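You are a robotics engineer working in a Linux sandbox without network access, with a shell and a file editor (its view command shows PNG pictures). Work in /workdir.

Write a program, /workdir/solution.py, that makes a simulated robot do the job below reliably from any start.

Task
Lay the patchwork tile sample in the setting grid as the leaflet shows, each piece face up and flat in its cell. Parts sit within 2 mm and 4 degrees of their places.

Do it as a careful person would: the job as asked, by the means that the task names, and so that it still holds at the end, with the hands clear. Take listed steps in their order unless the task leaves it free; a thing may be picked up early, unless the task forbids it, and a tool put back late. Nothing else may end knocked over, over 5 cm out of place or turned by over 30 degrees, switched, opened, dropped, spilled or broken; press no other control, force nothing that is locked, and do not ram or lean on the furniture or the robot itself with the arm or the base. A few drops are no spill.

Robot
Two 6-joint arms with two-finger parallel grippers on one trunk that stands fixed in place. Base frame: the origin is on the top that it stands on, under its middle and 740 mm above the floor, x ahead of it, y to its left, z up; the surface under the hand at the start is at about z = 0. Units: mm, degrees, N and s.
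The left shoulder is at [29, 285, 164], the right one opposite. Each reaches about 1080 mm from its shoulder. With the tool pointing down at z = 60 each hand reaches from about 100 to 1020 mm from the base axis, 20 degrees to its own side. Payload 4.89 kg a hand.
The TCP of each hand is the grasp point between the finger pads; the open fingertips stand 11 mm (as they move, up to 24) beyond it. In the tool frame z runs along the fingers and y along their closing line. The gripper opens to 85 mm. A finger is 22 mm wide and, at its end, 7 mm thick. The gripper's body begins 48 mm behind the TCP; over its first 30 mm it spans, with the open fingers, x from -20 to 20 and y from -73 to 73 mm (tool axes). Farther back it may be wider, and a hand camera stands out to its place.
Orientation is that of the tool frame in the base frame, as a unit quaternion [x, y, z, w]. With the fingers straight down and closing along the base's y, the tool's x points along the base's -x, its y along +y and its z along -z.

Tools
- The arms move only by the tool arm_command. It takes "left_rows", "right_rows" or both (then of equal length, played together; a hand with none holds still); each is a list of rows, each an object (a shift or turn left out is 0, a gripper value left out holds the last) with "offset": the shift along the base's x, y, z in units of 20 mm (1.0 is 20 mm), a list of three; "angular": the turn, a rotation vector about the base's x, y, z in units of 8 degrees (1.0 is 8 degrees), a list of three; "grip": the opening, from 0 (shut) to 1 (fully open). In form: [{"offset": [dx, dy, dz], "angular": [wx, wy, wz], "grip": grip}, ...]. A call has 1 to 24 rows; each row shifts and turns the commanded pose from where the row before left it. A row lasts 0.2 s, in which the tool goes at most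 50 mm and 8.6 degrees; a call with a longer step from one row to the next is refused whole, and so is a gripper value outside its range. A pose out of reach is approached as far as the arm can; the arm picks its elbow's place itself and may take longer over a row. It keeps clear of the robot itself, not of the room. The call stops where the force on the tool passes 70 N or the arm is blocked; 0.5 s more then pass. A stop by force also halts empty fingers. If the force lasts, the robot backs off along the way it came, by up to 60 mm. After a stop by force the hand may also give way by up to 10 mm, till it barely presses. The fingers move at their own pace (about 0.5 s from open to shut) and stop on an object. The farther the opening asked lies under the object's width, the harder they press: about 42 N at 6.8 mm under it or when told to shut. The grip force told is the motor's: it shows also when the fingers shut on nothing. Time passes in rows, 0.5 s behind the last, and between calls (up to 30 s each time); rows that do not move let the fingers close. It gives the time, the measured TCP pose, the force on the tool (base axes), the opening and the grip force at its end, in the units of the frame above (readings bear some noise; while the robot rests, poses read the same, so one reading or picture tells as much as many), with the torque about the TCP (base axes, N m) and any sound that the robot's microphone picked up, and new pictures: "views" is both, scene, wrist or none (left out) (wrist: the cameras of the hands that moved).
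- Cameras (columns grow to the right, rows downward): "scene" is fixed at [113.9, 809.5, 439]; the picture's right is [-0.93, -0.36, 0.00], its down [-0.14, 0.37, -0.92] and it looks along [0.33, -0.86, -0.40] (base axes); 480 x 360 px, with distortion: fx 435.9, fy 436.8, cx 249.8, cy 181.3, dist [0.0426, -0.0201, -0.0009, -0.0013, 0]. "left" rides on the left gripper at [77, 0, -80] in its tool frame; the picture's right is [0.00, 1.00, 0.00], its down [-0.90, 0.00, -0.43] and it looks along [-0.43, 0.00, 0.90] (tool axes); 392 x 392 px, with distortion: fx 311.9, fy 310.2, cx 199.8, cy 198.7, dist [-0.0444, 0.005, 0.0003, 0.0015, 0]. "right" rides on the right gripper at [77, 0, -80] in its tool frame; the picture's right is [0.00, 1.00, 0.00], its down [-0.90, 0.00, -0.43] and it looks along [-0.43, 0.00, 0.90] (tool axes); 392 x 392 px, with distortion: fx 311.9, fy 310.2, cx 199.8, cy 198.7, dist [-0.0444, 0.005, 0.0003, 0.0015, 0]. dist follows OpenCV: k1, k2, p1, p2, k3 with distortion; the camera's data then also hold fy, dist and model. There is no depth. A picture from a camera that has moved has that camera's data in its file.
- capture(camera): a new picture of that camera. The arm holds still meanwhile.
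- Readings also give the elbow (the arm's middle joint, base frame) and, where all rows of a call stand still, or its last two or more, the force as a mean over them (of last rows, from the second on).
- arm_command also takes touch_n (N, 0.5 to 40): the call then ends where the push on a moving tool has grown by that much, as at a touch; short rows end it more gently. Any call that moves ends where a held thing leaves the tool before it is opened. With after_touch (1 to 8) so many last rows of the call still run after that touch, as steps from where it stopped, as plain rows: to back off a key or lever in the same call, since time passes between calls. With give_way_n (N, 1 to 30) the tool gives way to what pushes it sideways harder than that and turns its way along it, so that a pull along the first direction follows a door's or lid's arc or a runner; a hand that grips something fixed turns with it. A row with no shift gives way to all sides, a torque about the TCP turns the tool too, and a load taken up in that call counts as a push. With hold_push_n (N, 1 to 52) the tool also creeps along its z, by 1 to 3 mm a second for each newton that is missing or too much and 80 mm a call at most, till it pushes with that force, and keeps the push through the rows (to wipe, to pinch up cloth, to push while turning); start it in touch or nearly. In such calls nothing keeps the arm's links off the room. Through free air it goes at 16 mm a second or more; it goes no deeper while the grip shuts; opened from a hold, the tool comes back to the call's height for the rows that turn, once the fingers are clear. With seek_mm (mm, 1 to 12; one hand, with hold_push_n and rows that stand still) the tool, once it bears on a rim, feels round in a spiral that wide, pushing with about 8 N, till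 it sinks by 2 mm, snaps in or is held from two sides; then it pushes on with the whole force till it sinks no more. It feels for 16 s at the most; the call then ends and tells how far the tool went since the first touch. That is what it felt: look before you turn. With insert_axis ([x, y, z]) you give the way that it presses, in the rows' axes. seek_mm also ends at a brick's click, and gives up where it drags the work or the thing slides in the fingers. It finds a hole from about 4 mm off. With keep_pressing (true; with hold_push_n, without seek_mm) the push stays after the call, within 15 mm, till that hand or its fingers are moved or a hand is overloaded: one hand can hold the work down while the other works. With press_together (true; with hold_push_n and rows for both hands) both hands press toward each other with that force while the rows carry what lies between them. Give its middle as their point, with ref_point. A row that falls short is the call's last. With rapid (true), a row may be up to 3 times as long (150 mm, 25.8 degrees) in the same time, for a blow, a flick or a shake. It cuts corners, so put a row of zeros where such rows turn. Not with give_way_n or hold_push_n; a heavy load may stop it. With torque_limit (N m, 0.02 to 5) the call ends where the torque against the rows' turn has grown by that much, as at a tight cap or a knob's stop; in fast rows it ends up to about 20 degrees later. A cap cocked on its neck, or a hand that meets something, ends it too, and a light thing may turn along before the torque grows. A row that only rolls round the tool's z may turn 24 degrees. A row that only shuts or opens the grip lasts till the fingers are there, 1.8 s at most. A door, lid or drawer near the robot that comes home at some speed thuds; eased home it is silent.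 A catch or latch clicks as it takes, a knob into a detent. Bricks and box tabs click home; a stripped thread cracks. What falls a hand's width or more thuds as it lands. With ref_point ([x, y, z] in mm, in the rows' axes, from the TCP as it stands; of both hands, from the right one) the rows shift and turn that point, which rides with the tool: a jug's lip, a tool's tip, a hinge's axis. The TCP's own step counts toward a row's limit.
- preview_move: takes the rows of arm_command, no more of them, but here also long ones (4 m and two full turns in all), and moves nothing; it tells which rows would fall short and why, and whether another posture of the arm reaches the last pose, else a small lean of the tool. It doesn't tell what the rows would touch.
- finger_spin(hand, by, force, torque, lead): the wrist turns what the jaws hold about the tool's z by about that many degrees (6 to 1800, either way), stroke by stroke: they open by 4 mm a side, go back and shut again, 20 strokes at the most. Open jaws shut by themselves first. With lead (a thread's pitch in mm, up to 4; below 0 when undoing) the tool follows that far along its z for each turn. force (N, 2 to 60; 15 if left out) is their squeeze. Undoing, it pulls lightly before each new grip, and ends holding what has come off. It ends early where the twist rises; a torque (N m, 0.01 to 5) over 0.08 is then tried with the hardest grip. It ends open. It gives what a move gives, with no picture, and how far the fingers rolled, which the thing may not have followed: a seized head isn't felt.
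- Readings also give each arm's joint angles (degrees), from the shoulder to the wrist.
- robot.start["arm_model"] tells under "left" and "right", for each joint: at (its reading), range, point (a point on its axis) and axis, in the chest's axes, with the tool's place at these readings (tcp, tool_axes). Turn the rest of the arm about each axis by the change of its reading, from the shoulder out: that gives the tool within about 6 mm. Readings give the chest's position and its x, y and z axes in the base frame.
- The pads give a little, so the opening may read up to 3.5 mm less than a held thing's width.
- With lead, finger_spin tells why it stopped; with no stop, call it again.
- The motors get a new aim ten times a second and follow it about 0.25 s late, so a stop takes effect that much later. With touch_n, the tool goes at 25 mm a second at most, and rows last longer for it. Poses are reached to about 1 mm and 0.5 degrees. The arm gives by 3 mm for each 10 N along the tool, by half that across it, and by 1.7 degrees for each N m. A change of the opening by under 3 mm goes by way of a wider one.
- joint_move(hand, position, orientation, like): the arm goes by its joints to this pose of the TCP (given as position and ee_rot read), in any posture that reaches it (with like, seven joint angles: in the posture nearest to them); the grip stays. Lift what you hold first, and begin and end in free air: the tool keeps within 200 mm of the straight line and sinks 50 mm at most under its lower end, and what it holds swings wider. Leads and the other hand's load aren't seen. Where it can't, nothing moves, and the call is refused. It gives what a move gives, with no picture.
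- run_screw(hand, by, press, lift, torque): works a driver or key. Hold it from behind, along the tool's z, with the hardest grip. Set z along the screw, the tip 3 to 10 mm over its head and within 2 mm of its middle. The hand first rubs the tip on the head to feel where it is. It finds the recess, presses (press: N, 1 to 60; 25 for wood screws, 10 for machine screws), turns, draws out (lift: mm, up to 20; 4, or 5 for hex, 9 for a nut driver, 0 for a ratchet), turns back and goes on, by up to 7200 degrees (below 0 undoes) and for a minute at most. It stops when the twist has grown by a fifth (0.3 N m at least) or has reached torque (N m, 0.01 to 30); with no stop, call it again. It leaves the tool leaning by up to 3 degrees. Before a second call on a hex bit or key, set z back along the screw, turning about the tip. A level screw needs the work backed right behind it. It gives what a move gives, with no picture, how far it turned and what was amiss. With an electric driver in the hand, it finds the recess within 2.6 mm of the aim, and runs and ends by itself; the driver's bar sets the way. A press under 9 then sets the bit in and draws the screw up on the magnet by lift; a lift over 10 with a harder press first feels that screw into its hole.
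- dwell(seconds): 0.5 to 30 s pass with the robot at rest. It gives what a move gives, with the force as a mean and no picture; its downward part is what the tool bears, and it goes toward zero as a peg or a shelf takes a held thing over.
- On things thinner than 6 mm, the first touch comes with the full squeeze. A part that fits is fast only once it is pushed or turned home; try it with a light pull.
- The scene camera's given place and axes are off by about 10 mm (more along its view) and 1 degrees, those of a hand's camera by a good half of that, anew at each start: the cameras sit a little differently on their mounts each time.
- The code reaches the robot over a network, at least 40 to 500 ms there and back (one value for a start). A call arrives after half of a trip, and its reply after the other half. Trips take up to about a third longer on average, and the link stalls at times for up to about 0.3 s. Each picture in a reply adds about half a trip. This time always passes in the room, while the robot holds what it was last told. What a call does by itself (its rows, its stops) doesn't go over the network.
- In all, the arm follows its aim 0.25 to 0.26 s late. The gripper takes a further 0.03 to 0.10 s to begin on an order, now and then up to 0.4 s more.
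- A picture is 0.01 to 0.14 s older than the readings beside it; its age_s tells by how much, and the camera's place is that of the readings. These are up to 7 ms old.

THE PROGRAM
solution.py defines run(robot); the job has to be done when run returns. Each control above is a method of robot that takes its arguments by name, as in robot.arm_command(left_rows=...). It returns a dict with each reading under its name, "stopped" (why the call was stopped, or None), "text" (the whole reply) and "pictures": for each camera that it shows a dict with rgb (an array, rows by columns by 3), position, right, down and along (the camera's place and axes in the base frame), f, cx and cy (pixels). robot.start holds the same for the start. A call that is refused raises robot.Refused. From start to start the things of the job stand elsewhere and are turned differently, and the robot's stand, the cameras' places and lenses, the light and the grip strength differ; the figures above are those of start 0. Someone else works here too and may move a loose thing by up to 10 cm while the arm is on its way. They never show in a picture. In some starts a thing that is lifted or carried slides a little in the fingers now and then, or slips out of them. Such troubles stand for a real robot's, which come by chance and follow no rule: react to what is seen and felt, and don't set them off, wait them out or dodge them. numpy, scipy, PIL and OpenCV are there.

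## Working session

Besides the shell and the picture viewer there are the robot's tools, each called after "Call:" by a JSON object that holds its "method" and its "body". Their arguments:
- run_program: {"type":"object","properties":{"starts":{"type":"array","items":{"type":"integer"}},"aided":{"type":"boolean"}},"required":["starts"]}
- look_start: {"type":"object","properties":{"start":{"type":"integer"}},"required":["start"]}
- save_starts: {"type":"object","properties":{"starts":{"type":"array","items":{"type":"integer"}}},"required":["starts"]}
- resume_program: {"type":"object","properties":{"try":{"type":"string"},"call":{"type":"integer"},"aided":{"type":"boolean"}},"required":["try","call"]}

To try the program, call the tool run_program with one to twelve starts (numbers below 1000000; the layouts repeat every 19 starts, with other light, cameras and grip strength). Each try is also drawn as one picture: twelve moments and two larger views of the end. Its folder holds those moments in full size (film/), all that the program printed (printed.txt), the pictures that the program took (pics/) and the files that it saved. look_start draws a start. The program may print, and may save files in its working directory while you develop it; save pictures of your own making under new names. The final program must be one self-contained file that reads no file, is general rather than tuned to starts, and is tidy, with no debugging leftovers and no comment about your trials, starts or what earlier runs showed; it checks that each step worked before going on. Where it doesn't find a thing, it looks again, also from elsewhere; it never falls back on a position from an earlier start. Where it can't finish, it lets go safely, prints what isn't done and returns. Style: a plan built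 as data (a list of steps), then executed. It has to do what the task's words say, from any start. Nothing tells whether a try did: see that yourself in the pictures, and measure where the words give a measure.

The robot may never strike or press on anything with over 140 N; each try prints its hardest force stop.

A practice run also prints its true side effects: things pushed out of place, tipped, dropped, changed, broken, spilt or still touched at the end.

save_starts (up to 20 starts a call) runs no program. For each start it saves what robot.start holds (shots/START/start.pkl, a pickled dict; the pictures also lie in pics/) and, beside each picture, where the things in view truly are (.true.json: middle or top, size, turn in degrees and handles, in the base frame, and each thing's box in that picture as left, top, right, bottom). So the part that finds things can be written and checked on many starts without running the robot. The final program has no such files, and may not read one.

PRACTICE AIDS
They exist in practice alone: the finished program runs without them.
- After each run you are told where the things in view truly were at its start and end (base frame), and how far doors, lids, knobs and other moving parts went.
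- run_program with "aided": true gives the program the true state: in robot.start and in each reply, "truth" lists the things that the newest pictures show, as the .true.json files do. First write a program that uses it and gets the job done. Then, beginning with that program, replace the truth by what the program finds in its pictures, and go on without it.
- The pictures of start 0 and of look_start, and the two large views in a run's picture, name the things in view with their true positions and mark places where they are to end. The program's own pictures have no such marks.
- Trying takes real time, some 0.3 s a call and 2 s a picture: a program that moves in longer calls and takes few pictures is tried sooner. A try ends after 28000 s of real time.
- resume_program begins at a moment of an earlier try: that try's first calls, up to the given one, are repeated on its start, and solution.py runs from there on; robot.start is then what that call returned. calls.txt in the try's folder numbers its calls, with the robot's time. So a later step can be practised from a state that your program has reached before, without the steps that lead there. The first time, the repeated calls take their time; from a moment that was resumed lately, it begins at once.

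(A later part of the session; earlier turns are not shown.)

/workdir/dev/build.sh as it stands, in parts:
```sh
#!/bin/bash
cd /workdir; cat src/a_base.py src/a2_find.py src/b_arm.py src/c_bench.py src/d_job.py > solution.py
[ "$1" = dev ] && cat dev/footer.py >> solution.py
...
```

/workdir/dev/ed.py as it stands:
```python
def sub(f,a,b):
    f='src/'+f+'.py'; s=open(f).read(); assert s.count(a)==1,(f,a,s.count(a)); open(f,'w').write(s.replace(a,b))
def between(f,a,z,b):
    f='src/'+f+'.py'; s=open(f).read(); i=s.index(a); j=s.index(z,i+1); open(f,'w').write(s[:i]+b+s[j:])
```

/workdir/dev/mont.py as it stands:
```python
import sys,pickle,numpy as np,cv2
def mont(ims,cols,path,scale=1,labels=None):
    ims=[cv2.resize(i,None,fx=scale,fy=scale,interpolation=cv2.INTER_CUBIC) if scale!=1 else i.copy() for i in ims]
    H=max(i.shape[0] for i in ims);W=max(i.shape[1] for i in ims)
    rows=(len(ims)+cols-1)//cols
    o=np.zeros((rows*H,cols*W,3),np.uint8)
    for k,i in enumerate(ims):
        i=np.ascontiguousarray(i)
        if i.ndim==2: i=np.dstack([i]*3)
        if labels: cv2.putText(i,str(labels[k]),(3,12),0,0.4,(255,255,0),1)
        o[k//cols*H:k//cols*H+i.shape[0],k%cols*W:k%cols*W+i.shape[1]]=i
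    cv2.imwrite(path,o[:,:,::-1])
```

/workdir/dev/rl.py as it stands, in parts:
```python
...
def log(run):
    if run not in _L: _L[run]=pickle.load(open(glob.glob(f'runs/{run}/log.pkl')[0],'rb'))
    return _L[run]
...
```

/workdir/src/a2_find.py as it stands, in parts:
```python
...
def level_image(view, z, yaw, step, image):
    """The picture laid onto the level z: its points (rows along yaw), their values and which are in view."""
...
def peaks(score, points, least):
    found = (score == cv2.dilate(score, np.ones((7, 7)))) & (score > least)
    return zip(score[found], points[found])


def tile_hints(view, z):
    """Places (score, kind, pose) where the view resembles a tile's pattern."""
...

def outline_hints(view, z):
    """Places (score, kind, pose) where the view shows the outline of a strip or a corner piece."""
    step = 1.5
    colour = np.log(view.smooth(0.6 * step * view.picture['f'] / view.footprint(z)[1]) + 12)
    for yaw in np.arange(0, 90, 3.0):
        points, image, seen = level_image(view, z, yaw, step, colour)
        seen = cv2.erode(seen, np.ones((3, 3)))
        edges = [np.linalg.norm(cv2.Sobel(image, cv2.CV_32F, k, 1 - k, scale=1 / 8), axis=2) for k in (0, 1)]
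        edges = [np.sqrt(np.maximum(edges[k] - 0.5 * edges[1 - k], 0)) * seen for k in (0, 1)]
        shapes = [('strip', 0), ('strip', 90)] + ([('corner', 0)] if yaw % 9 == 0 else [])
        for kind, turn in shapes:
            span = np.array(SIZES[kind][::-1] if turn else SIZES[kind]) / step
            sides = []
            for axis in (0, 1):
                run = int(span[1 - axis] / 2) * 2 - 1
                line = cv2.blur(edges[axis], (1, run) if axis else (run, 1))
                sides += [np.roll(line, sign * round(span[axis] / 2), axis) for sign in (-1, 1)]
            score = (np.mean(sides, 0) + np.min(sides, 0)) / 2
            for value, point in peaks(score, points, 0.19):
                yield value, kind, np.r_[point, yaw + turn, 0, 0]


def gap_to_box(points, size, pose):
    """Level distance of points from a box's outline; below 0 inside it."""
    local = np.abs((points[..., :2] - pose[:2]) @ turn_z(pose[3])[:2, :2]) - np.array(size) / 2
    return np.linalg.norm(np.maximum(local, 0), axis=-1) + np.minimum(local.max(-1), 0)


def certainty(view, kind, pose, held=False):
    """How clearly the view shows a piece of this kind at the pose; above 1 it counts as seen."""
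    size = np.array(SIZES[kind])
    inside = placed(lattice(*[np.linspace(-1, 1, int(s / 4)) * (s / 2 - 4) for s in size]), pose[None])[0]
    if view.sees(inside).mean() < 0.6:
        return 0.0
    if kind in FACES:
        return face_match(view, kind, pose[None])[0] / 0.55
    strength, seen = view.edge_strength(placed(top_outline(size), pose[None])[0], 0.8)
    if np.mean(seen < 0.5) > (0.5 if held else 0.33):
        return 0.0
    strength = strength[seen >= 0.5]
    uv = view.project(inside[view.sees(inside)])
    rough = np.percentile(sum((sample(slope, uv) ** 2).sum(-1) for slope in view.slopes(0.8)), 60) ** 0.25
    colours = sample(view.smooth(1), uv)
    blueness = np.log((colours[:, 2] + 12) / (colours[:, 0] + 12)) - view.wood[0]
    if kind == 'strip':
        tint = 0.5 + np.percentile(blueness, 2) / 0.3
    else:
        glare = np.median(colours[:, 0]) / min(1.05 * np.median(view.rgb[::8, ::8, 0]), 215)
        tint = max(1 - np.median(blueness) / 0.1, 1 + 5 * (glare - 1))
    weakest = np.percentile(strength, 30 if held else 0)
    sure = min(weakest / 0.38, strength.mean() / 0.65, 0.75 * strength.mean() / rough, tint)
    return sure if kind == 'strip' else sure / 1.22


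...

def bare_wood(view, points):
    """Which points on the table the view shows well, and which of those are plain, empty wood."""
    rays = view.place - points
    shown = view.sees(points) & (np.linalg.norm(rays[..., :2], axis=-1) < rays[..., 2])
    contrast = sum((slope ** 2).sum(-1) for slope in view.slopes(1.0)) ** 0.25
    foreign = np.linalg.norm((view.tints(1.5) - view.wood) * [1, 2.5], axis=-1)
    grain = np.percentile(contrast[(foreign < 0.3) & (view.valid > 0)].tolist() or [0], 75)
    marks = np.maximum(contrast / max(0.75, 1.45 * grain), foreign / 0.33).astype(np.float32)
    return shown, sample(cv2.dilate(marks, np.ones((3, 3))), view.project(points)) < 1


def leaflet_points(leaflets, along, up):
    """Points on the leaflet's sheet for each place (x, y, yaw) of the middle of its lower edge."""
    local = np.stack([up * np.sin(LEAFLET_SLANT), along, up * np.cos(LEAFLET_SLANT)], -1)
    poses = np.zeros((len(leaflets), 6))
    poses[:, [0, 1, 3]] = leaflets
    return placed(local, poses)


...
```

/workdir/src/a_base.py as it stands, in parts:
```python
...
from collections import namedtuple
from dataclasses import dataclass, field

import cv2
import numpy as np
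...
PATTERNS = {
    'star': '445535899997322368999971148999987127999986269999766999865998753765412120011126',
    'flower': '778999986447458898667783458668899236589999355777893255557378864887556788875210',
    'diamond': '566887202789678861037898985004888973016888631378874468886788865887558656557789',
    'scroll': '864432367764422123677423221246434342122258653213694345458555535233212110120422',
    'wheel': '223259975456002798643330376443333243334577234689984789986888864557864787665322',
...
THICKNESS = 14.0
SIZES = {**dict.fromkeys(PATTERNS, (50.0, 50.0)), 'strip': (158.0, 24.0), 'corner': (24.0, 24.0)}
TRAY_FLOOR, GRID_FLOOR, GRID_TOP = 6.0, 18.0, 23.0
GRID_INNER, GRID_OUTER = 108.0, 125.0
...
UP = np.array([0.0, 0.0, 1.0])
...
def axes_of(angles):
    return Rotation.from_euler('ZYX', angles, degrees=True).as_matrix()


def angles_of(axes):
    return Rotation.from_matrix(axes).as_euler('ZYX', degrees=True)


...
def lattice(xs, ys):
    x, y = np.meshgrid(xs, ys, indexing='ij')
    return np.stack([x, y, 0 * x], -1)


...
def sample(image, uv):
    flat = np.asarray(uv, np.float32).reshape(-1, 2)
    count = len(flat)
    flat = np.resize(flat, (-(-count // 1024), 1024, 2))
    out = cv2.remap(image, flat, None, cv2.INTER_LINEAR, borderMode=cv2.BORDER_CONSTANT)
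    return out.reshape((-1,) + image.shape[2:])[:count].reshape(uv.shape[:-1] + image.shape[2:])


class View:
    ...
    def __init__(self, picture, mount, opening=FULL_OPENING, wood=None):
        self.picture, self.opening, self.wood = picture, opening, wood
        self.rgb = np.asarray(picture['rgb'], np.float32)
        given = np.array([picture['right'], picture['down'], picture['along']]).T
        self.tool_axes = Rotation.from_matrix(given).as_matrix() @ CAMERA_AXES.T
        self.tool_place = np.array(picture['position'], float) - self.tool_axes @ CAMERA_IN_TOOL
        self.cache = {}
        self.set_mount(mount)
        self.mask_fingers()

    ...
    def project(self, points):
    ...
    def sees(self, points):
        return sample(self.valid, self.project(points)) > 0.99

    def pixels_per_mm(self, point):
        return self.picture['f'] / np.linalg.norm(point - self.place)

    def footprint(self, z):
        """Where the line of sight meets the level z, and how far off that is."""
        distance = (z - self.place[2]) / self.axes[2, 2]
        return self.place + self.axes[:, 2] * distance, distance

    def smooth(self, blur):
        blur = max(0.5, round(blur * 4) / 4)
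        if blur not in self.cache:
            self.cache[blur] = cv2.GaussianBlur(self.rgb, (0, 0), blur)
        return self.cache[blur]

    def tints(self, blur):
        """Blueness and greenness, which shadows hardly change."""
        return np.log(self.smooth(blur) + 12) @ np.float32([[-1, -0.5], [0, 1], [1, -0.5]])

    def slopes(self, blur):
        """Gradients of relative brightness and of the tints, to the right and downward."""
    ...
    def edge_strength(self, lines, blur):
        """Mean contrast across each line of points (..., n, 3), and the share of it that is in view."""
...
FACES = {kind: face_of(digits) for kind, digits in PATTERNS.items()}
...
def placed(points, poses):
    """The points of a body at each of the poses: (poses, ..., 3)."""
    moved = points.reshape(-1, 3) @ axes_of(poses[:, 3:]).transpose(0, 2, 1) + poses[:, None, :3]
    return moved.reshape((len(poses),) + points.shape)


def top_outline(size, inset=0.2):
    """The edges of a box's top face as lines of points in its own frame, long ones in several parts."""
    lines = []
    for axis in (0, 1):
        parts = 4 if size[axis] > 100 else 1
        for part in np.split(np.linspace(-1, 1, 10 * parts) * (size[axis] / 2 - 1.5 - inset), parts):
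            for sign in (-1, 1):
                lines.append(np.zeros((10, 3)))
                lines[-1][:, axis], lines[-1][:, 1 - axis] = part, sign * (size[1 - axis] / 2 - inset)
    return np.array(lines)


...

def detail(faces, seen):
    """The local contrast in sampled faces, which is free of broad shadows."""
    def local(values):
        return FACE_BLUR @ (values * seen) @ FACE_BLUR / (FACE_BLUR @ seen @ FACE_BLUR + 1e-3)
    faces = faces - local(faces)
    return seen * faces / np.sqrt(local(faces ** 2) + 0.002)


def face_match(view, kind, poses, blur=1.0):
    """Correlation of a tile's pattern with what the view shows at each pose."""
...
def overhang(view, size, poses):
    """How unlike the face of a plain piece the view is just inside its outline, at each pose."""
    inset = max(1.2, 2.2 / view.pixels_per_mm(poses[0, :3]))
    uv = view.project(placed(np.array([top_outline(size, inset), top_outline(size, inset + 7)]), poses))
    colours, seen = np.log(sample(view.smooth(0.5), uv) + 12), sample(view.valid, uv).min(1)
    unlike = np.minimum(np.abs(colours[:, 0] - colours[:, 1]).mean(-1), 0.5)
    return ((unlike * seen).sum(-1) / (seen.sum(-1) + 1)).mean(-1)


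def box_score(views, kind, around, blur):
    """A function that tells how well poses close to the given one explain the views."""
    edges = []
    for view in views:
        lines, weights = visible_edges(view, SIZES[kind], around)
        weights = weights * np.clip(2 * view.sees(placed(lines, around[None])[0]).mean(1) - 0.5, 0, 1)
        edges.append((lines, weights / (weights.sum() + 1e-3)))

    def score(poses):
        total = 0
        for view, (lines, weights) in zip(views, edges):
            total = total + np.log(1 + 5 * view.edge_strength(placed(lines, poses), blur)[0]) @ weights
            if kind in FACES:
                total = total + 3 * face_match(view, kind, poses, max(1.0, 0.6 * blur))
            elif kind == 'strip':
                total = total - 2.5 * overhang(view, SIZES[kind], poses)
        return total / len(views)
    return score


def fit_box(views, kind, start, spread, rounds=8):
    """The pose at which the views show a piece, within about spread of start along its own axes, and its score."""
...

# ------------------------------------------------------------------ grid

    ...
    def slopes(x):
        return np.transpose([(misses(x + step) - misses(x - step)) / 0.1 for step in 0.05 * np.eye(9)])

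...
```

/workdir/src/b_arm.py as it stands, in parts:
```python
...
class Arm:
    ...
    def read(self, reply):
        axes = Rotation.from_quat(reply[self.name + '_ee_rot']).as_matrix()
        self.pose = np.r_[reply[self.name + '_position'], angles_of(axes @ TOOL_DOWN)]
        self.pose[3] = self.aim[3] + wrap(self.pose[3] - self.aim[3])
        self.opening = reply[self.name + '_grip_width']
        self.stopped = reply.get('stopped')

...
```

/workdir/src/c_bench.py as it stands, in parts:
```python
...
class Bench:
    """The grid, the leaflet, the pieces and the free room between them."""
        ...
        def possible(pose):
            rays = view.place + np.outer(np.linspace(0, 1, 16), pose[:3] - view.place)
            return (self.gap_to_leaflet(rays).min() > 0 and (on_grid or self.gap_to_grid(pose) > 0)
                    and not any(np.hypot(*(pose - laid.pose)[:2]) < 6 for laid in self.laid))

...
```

View /workdir/tmp/a.png

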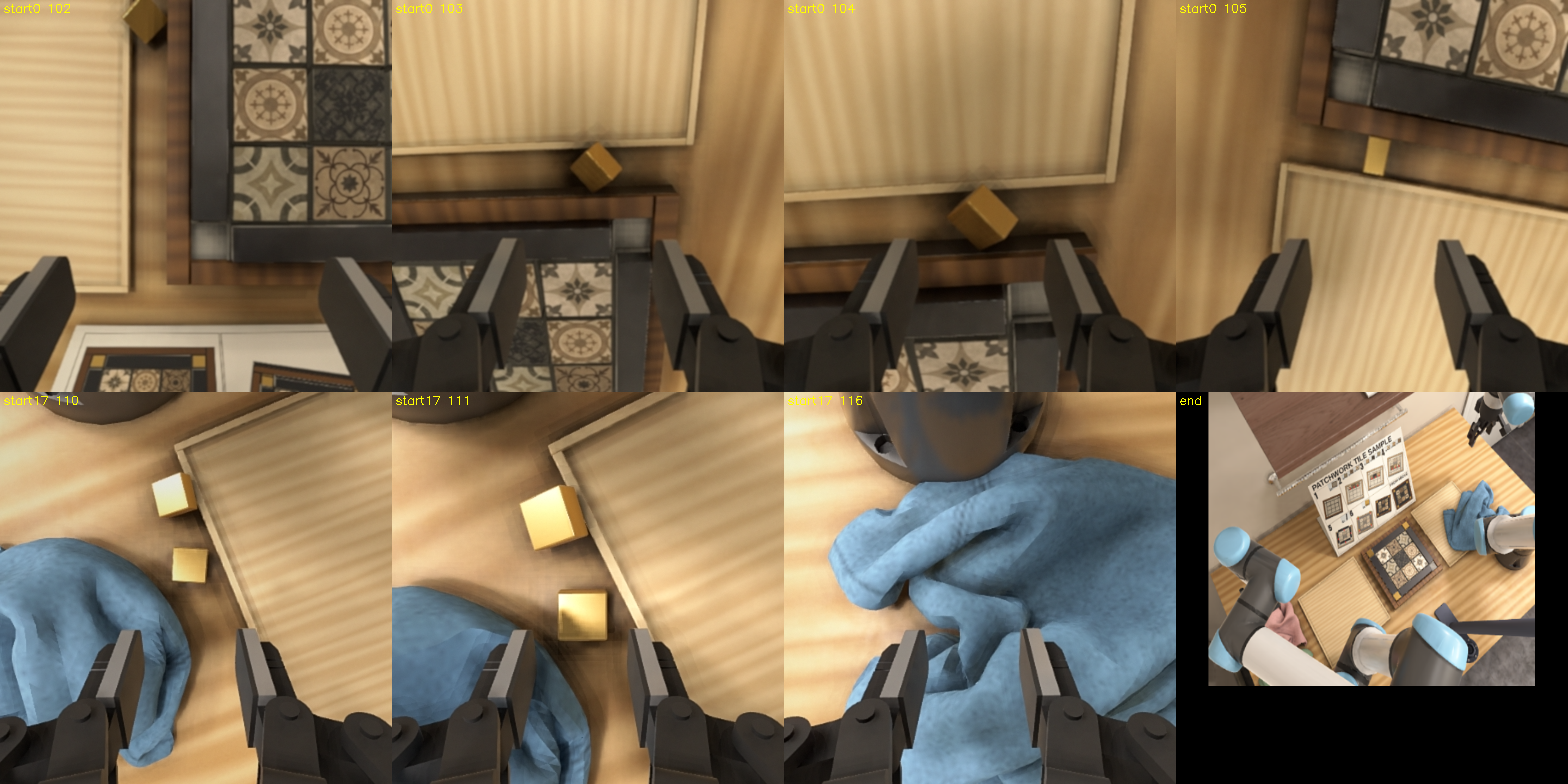

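```bash
cd /workdir && cp -r src src_019
python3 - <<'E'
import sys;sys.path.insert(0,'dev')
from ed import *
A='a_base'
between(A,"SIZES = {","TRAY_FLOOR,",'''# Length, width and height of each shape: the pieces as they should lie, and as they may lie after a fall.
KINDS = (*PATTERNS, 'strip', 'corner')
SIZES = {**dict.fromkeys(PATTERNS, (50.0, 50.0, THICKNESS)), 'upturned tile': (50.0, 50.0, THICKNESS),
         'strip': (158.0, 24.0, THICKNESS), 'corner': (24.0, 24.0, THICKNESS),
         'standing tile': (50.0, THICKNESS, 50.0), 'standing strip': (158.0, THICKNESS, 24.0),
         'standing corner': (24.0, THICKNESS, 24.0)}
POSTURES = {**{kind: (kind, 'standing tile', 'upturned tile') for kind in PATTERNS},
            'strip': ('strip', 'standing strip'), 'corner': ('corner', 'standing corner')}
''')
between(A,"def top_outline","def detail(",'''@cache
def box_edges(size, inset=0.2):
    """A box's edges as lines of points about its top's middle, and the outward normals of the faces at each.

    Long edges come in several parts; those of the top come first.
    """
    half, lines, normals = np.array(size) / 2 - [inset, inset, 0], [], []
    for axis, first, second, side in ((0, 1, 2, 1), (1, 0, 2, 1), (0, 1, 2, -1), (1, 0, 2, -1),
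                                      (2, 0, 1, 1), (2, 0, 1, -1)):
        parts = 4 if size[axis] > 100 else 1
        for part in np.split(np.linspace(-1, 1, 10 * parts) * (half[axis] - 1.5), parts):
            for sign in (-1, 1):
                normals.append([sign * np.eye(3)[first], side * np.eye(3)[second]])
                lines.append(np.outer(part, np.eye(3)[axis]) + (np.sum(normals[-1], 0) - UP) * half)
    return np.array(lines), np.array(normals)


def top_outline(size, inset=0.2):
    lines, normals = box_edges(size, inset)
    return lines[normals[:, 1, 2] > 0]


def visible_edges(view, size, pose):
    """The edges of a box that the view shows and tells apart, with their weights."""
    lines, normals = box_edges(size)
    sight = (view.place - pose[:3]) @ axes_of(pose[3:]) - lines.mean(1)
    facing = np.einsum('efi,ei->ef', normals, sight / np.linalg.norm(sight, axis=1, keepdims=True))
    parting = (facing * (np.abs(normals[:, ::-1]) @ size)).max(1) * view.pixels_per_mm(pose[:3])
    length = np.linalg.norm(lines[:, -1] - lines[:, 0], axis=1) * np.linalg.norm(facing, axis=1)
    weights = np.where(normals[:, 1, 2] > 0, 1, 0.5) * np.clip(parting / 3 - 0.6, 0, 1) * np.clip(length / 10 - 0.4, 0, 1)
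    if size[0] > 100:
        weights[~normals[:, :, 0].any(1)] /= 2
    return lines[weights > 0], weights[weights > 0]


''')
sub(A,"from dataclasses import dataclass, field\n","from dataclasses import dataclass, field\nfrom functools import cache\n")
s=open('src/a_base.py').read()
s=s.replace("self.cache","self.images")
i=s.index("def box_score"); j=s.index("# ------------------------------------------------------------------ grid")
t=s[i:j].replace("kind","shape").replace("shape == 'strip'","shape.endswith('strip')").replace("top_outline(size, inset + 7)","top_outline(size, inset + 7)")
s=s[:i]+t+s[j:]
s=s.replace("top_outline(size, inset + 7)","top_outline(size, min(inset + 7, size[1] / 2))").replace("inset = max(1.2, 2.2 / view.pixels_per_mm(poses[0, :3]))","inset = round(max(1.2, 2.2 / view.pixels_per_mm(poses[0, :3])), 1)")
open('src/a_base.py','w').write(s)

F='a2_find'
between(F,"def outline_hints","def gap_to_box",'''def outline_hints(view, z, shapes):
    """Places (score, shape, pose) where the view shows the outline of one of the shapes."""
    step = 1.5
    colour = np.log(view.smooth(0.6 * step * view.picture['f'] / view.footprint(z)[1]) + 12)
    for yaw in np.arange(0, 90, 3.0 if any(SIZES[shape][0] > 100 for shape in shapes) else 9.0):
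        points, image, seen = level_image(view, z, yaw, step, colour)
        seen = cv2.erode(seen, np.ones((3, 3)))
        edges = [np.linalg.norm(cv2.Sobel(image, cv2.CV_32F, k, 1 - k, scale=1 / 8), axis=2) for k in (0, 1)]
        edges = [np.sqrt(np.maximum(edges[k] - 0.5 * edges[1 - k], 0)) * seen for k in (0, 1)]
        for shape in shapes:
            length, width, _ = SIZES[shape]
            for turn in range(0, period_of(shape), 90) if length > 100 or yaw % 9 == 0 else ():
                span, sides = np.array([width, length] if turn else [length, width]) / step, []
                for axis in (0, 1):
                    run = int(span[1 - axis] / 2) * 2 - 1
                    line = cv2.blur(edges[axis], (1, run) if axis else (run, 1))
                    sides += [np.roll(line, sign * round(span[axis] / 2), axis) for sign in (-1, 1)]
                for score, point in peaks((np.mean(sides, 0) + np.min(sides, 0)) / 2, points, 0.19):
                    yield score, shape, np.r_[point, yaw + turn, 0, 0]


def period_of(shape):
    return 90 if SIZES[shape][0] == SIZES[shape][1] else 180


''')
sub(F,"- np.array(size) / 2\n","- np.array(size[:2]) / 2\n")
between(F,"def certainty(","def bare_wood",'''def certainty(view, shape, pose, held=False):
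    """How clearly the view shows this shape at the pose; above 1 it counts as seen."""
    size = SIZES[shape]
    inside = lattice(*[np.linspace(-1, 1, int(side / 4)) * (side / 2 - 4) for side in size[:2]])
    inside = placed(inside, pose[None])[0]
    if view.sees(inside).mean() < 0.6:
        return 0.0
    if shape in FACES:
        return face_match(view, shape, pose[None])[0] / 0.55
    strength, seen = view.edge_strength(placed(top_outline(size), pose[None])[0], 0.8)
    if np.mean(seen < 0.5) > (0.5 if held else 0.33):
        return 0.0
    strength = strength[seen >= 0.5]
    uv = view.project(inside[view.sees(inside)])
    rough = np.percentile(sum((sample(slope, uv) ** 2).sum(-1) for slope in view.slopes(0.8)), 60) ** 0.25
    sharp = min(np.percentile(strength, 30 if held else 0) / 0.38, strength.mean() * min(1 / 0.65, 0.75 / rough))
    colours = sample(view.smooth(1), uv)
    blueness = np.log((colours[:, 2] + 12) / (colours[:, 0] + 12)) - view.wood[0]
    if shape.endswith('corner'):
        glare = np.median(colours[:, 0]) / min(1.05 * np.median(view.rgb[::8, ::8, 0]), 215)
        return min(sharp, max(1 - np.median(blueness) / 0.1, 1 + 5 * (glare - 1))) / 1.22
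    return min(sharp, 0.5 + np.percentile(blueness, 2) / (0.3 if shape.endswith('strip') else 0.2))


def measure(views, shape, start, play=2.0):
    """The pose of a shape near start: level, unless a tilt explains the views clearly better."""
    turn, tilts = (0.5 * play, [8, 10]) if shape.endswith('strip') else (1.5 * play, [12, 12])
    level, plain = fit_box(views, shape, start * [1, 1, 1, 1, 0, 0], [play, play, 3, turn, 0, 0])
    start = start if start[4:].any() else level
    tilted, score = fit_box(views, shape, start, [play, play, 3, turn, *tilts], rounds=14)
    return tilted if score > plain + 0.08 else level


def middle_of(shape, pose):
    return pose[:3] - SIZES[shape][2] / 2 * axes_of(pose[3:])[:, 2]


def evidence(views, shape, pose):
    """How much more edge and pattern the views show on a posed shape than bare wood would."""
    total = 0
    for view in views:
        lines, weights = visible_edges(view, SIZES[shape], pose)
        strength, seen = view.edge_strength(placed(lines, pose[None])[0], 0.8)
        total += (np.log(1 + 5 * strength) - 1.0) @ (weights * seen) / 5
        if shape in FACES:
            total += 3 * (face_match(view, shape, pose[None])[0] - 0.3)
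    return total / len(views)


def side_match(views, kind, pose):
    """How well the side of a standing tile toward its y shows the pattern."""
    axes = axes_of(pose[3:])
    face = np.r_[middle_of('standing tile', pose) + THICKNESS / 2 * axes[:, 1], angles_of(axes @ axes_of([0, 0, -90]))]
    return max(face_match(view, kind, face[None])[0] * ((view.place - face[:3]) @ axes[:, 1] > 15) for view in views)


def posture(views, kind, shape, pose):
    """The shape and pose that explain several views of a piece best. A standing tile has its face toward its y."""
    pose = fit_box(views, shape, pose, [4, 4, 7, 2, 0, 0])[0]
    middle, long, fits = middle_of(shape, pose), kind == 'strip', []
    for other in POSTURES[kind]:
        turns = (0, 90) if period_of(other) > period_of(shape) else (0,)
        tilts = ((0, 0), (0, 25), (0, -25)) + (((9, 0), (-9, 0)) if long else ((25, 0), (-25, 0)))
        for angles in [(pose[3] + turn, *tilt) for turn in turns for tilt in tilts]:
            start = np.r_[middle + SIZES[other][2] / 2 * axes_of(angles)[:, 2], angles]
            fit = fit_box(views, other, start, [3, 3, 4, 2 if long else 8, 4 if long else 10, 10], rounds=7)[0]
            fits.append((evidence(views, other, fit), other, fit))
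    _, shape, pose = max(fits, key=lambda fit: fit[0])
    pose = measure(views, shape, pose, 1.0)
    about = np.r_[pose[:3], pose[3] + 180, -pose[4:]]
    if shape == 'standing tile' and side_match(views, kind, about) > side_match(views, kind, pose):
        return shape, about
    return shape, pose


def overlap(shape, pose, other_shape, other_pose):
    """Whether the middle of one piece is in the other."""
    gap = min(gap_to_box(pose, SIZES[other_shape], other_pose), gap_to_box(other_pose, SIZES[shape], pose))
    return gap < 4 and abs(pose[2] - other_pose[2]) < 11


def find_pieces(view, z, shapes, possible, least=1.0):
    """The pieces (shape, pose, certainty) in view that rest near the level z, at places that are possible."""
    hints = [hint for hint in tile_hints(view, z + THICKNESS) if hint[1] in shapes] if set(shapes) & set(FACES) else []
    plain = [shape for shape in shapes if shape not in FACES]
    for height in {SIZES[shape][2] for shape in plain}:
        hints += outline_hints(view, z + height, [shape for shape in plain if SIZES[shape][2] == height])
    found, tried = [], []
    for _, shape, pose in sorted(hints, key=lambda hint: -hint[0])[:1500]:
        if (any(shape == s and np.hypot(*(pose - p)[:2]) < 9 for s, p in tried) or not possible(shape, pose)
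                or any(sure > 1 and overlap(shape, pose, s, p) for s, p, sure in found)
                or certainty(view, shape, pose) < 0.45 * least):
            continue
        tried.append((shape, pose))
        pose = fit_box([view], shape, pose, [1.5, 1.5, 3, 1 if shape.endswith('strip') else 3, 0, 0], rounds=5)[0]
        if 0.7 * least < certainty(view, shape, pose) < 1.1:
            pose = measure([view], shape, pose)
        if certainty(view, shape, pose) > least and possible(shape, pose):
            found.append((shape, pose, certainty(view, shape, pose)))
        if len(tried) > 60:
            break
    return found


''')
between(F,"def bare_wood","def leaflet_points",'''def bare_wood(view, points):
    """Which points on the table the view shows well, which have the colour of wood and which are plain too."""
    rays = view.place - points
    shown = view.sees(points) & (np.linalg.norm(rays[..., :2], axis=-1) < rays[..., 2])
    contrast = sum((slope ** 2).sum(-1) for slope in view.slopes(1.0)) ** 0.25
    foreign = np.linalg.norm((view.tints(1.5) - view.wood) * [1, 2.5], axis=-1) / 0.33
    grain = np.percentile(contrast[(foreign < 1) & (view.valid > 0)].tolist() or [0], 75)
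    marks = np.float32(np.dstack([foreign, contrast / max(0.75, 1.45 * grain)]))
    wooden = sample(cv2.dilate(marks, np.ones((3, 3))), view.project(points)) < 1
    return shown, wooden[..., 0], wooden.all(-1)


''')
E
cat > dev/t_cloth.py <<'E'
import sys,ast;sys.path.insert(0,'dev')
from rl import *
ims=[]
for s in (0,1,4,10,11,17):
    run=f'019_start{s}'; L=log(run); fl=Bench().floor; seen=np.zeros(fl.shape[:2],bool); wood=seen.copy(); acc=np.zeros(fl.shape,np.uint8)
    W={l['cam']:l['wood'] for l in L if l.get('wood') is not None}
    for n,l in enumerate(L):
        if l['tag']==['bare']: break
        if 'calibrate' in l['tag'] or 'locate_grid' in l['tag']: continue
        v=view(run,n); v.wood=W[l['cam']]; sh,w,b=bare_wood(v,fl); seen|=sh; wood|=sh&w
        acc[sh]=sample(v.rgb,v.project(fl))[sh]
    m=seen&~wood; acc[m]=acc[m]//2+np.uint8([127,0,0]); ims.append(acc[::-1,::-1])
mont(ims,3,'tmp/a.png')
E
python3 dev/t_cloth.py
```

```text
(no output)
```

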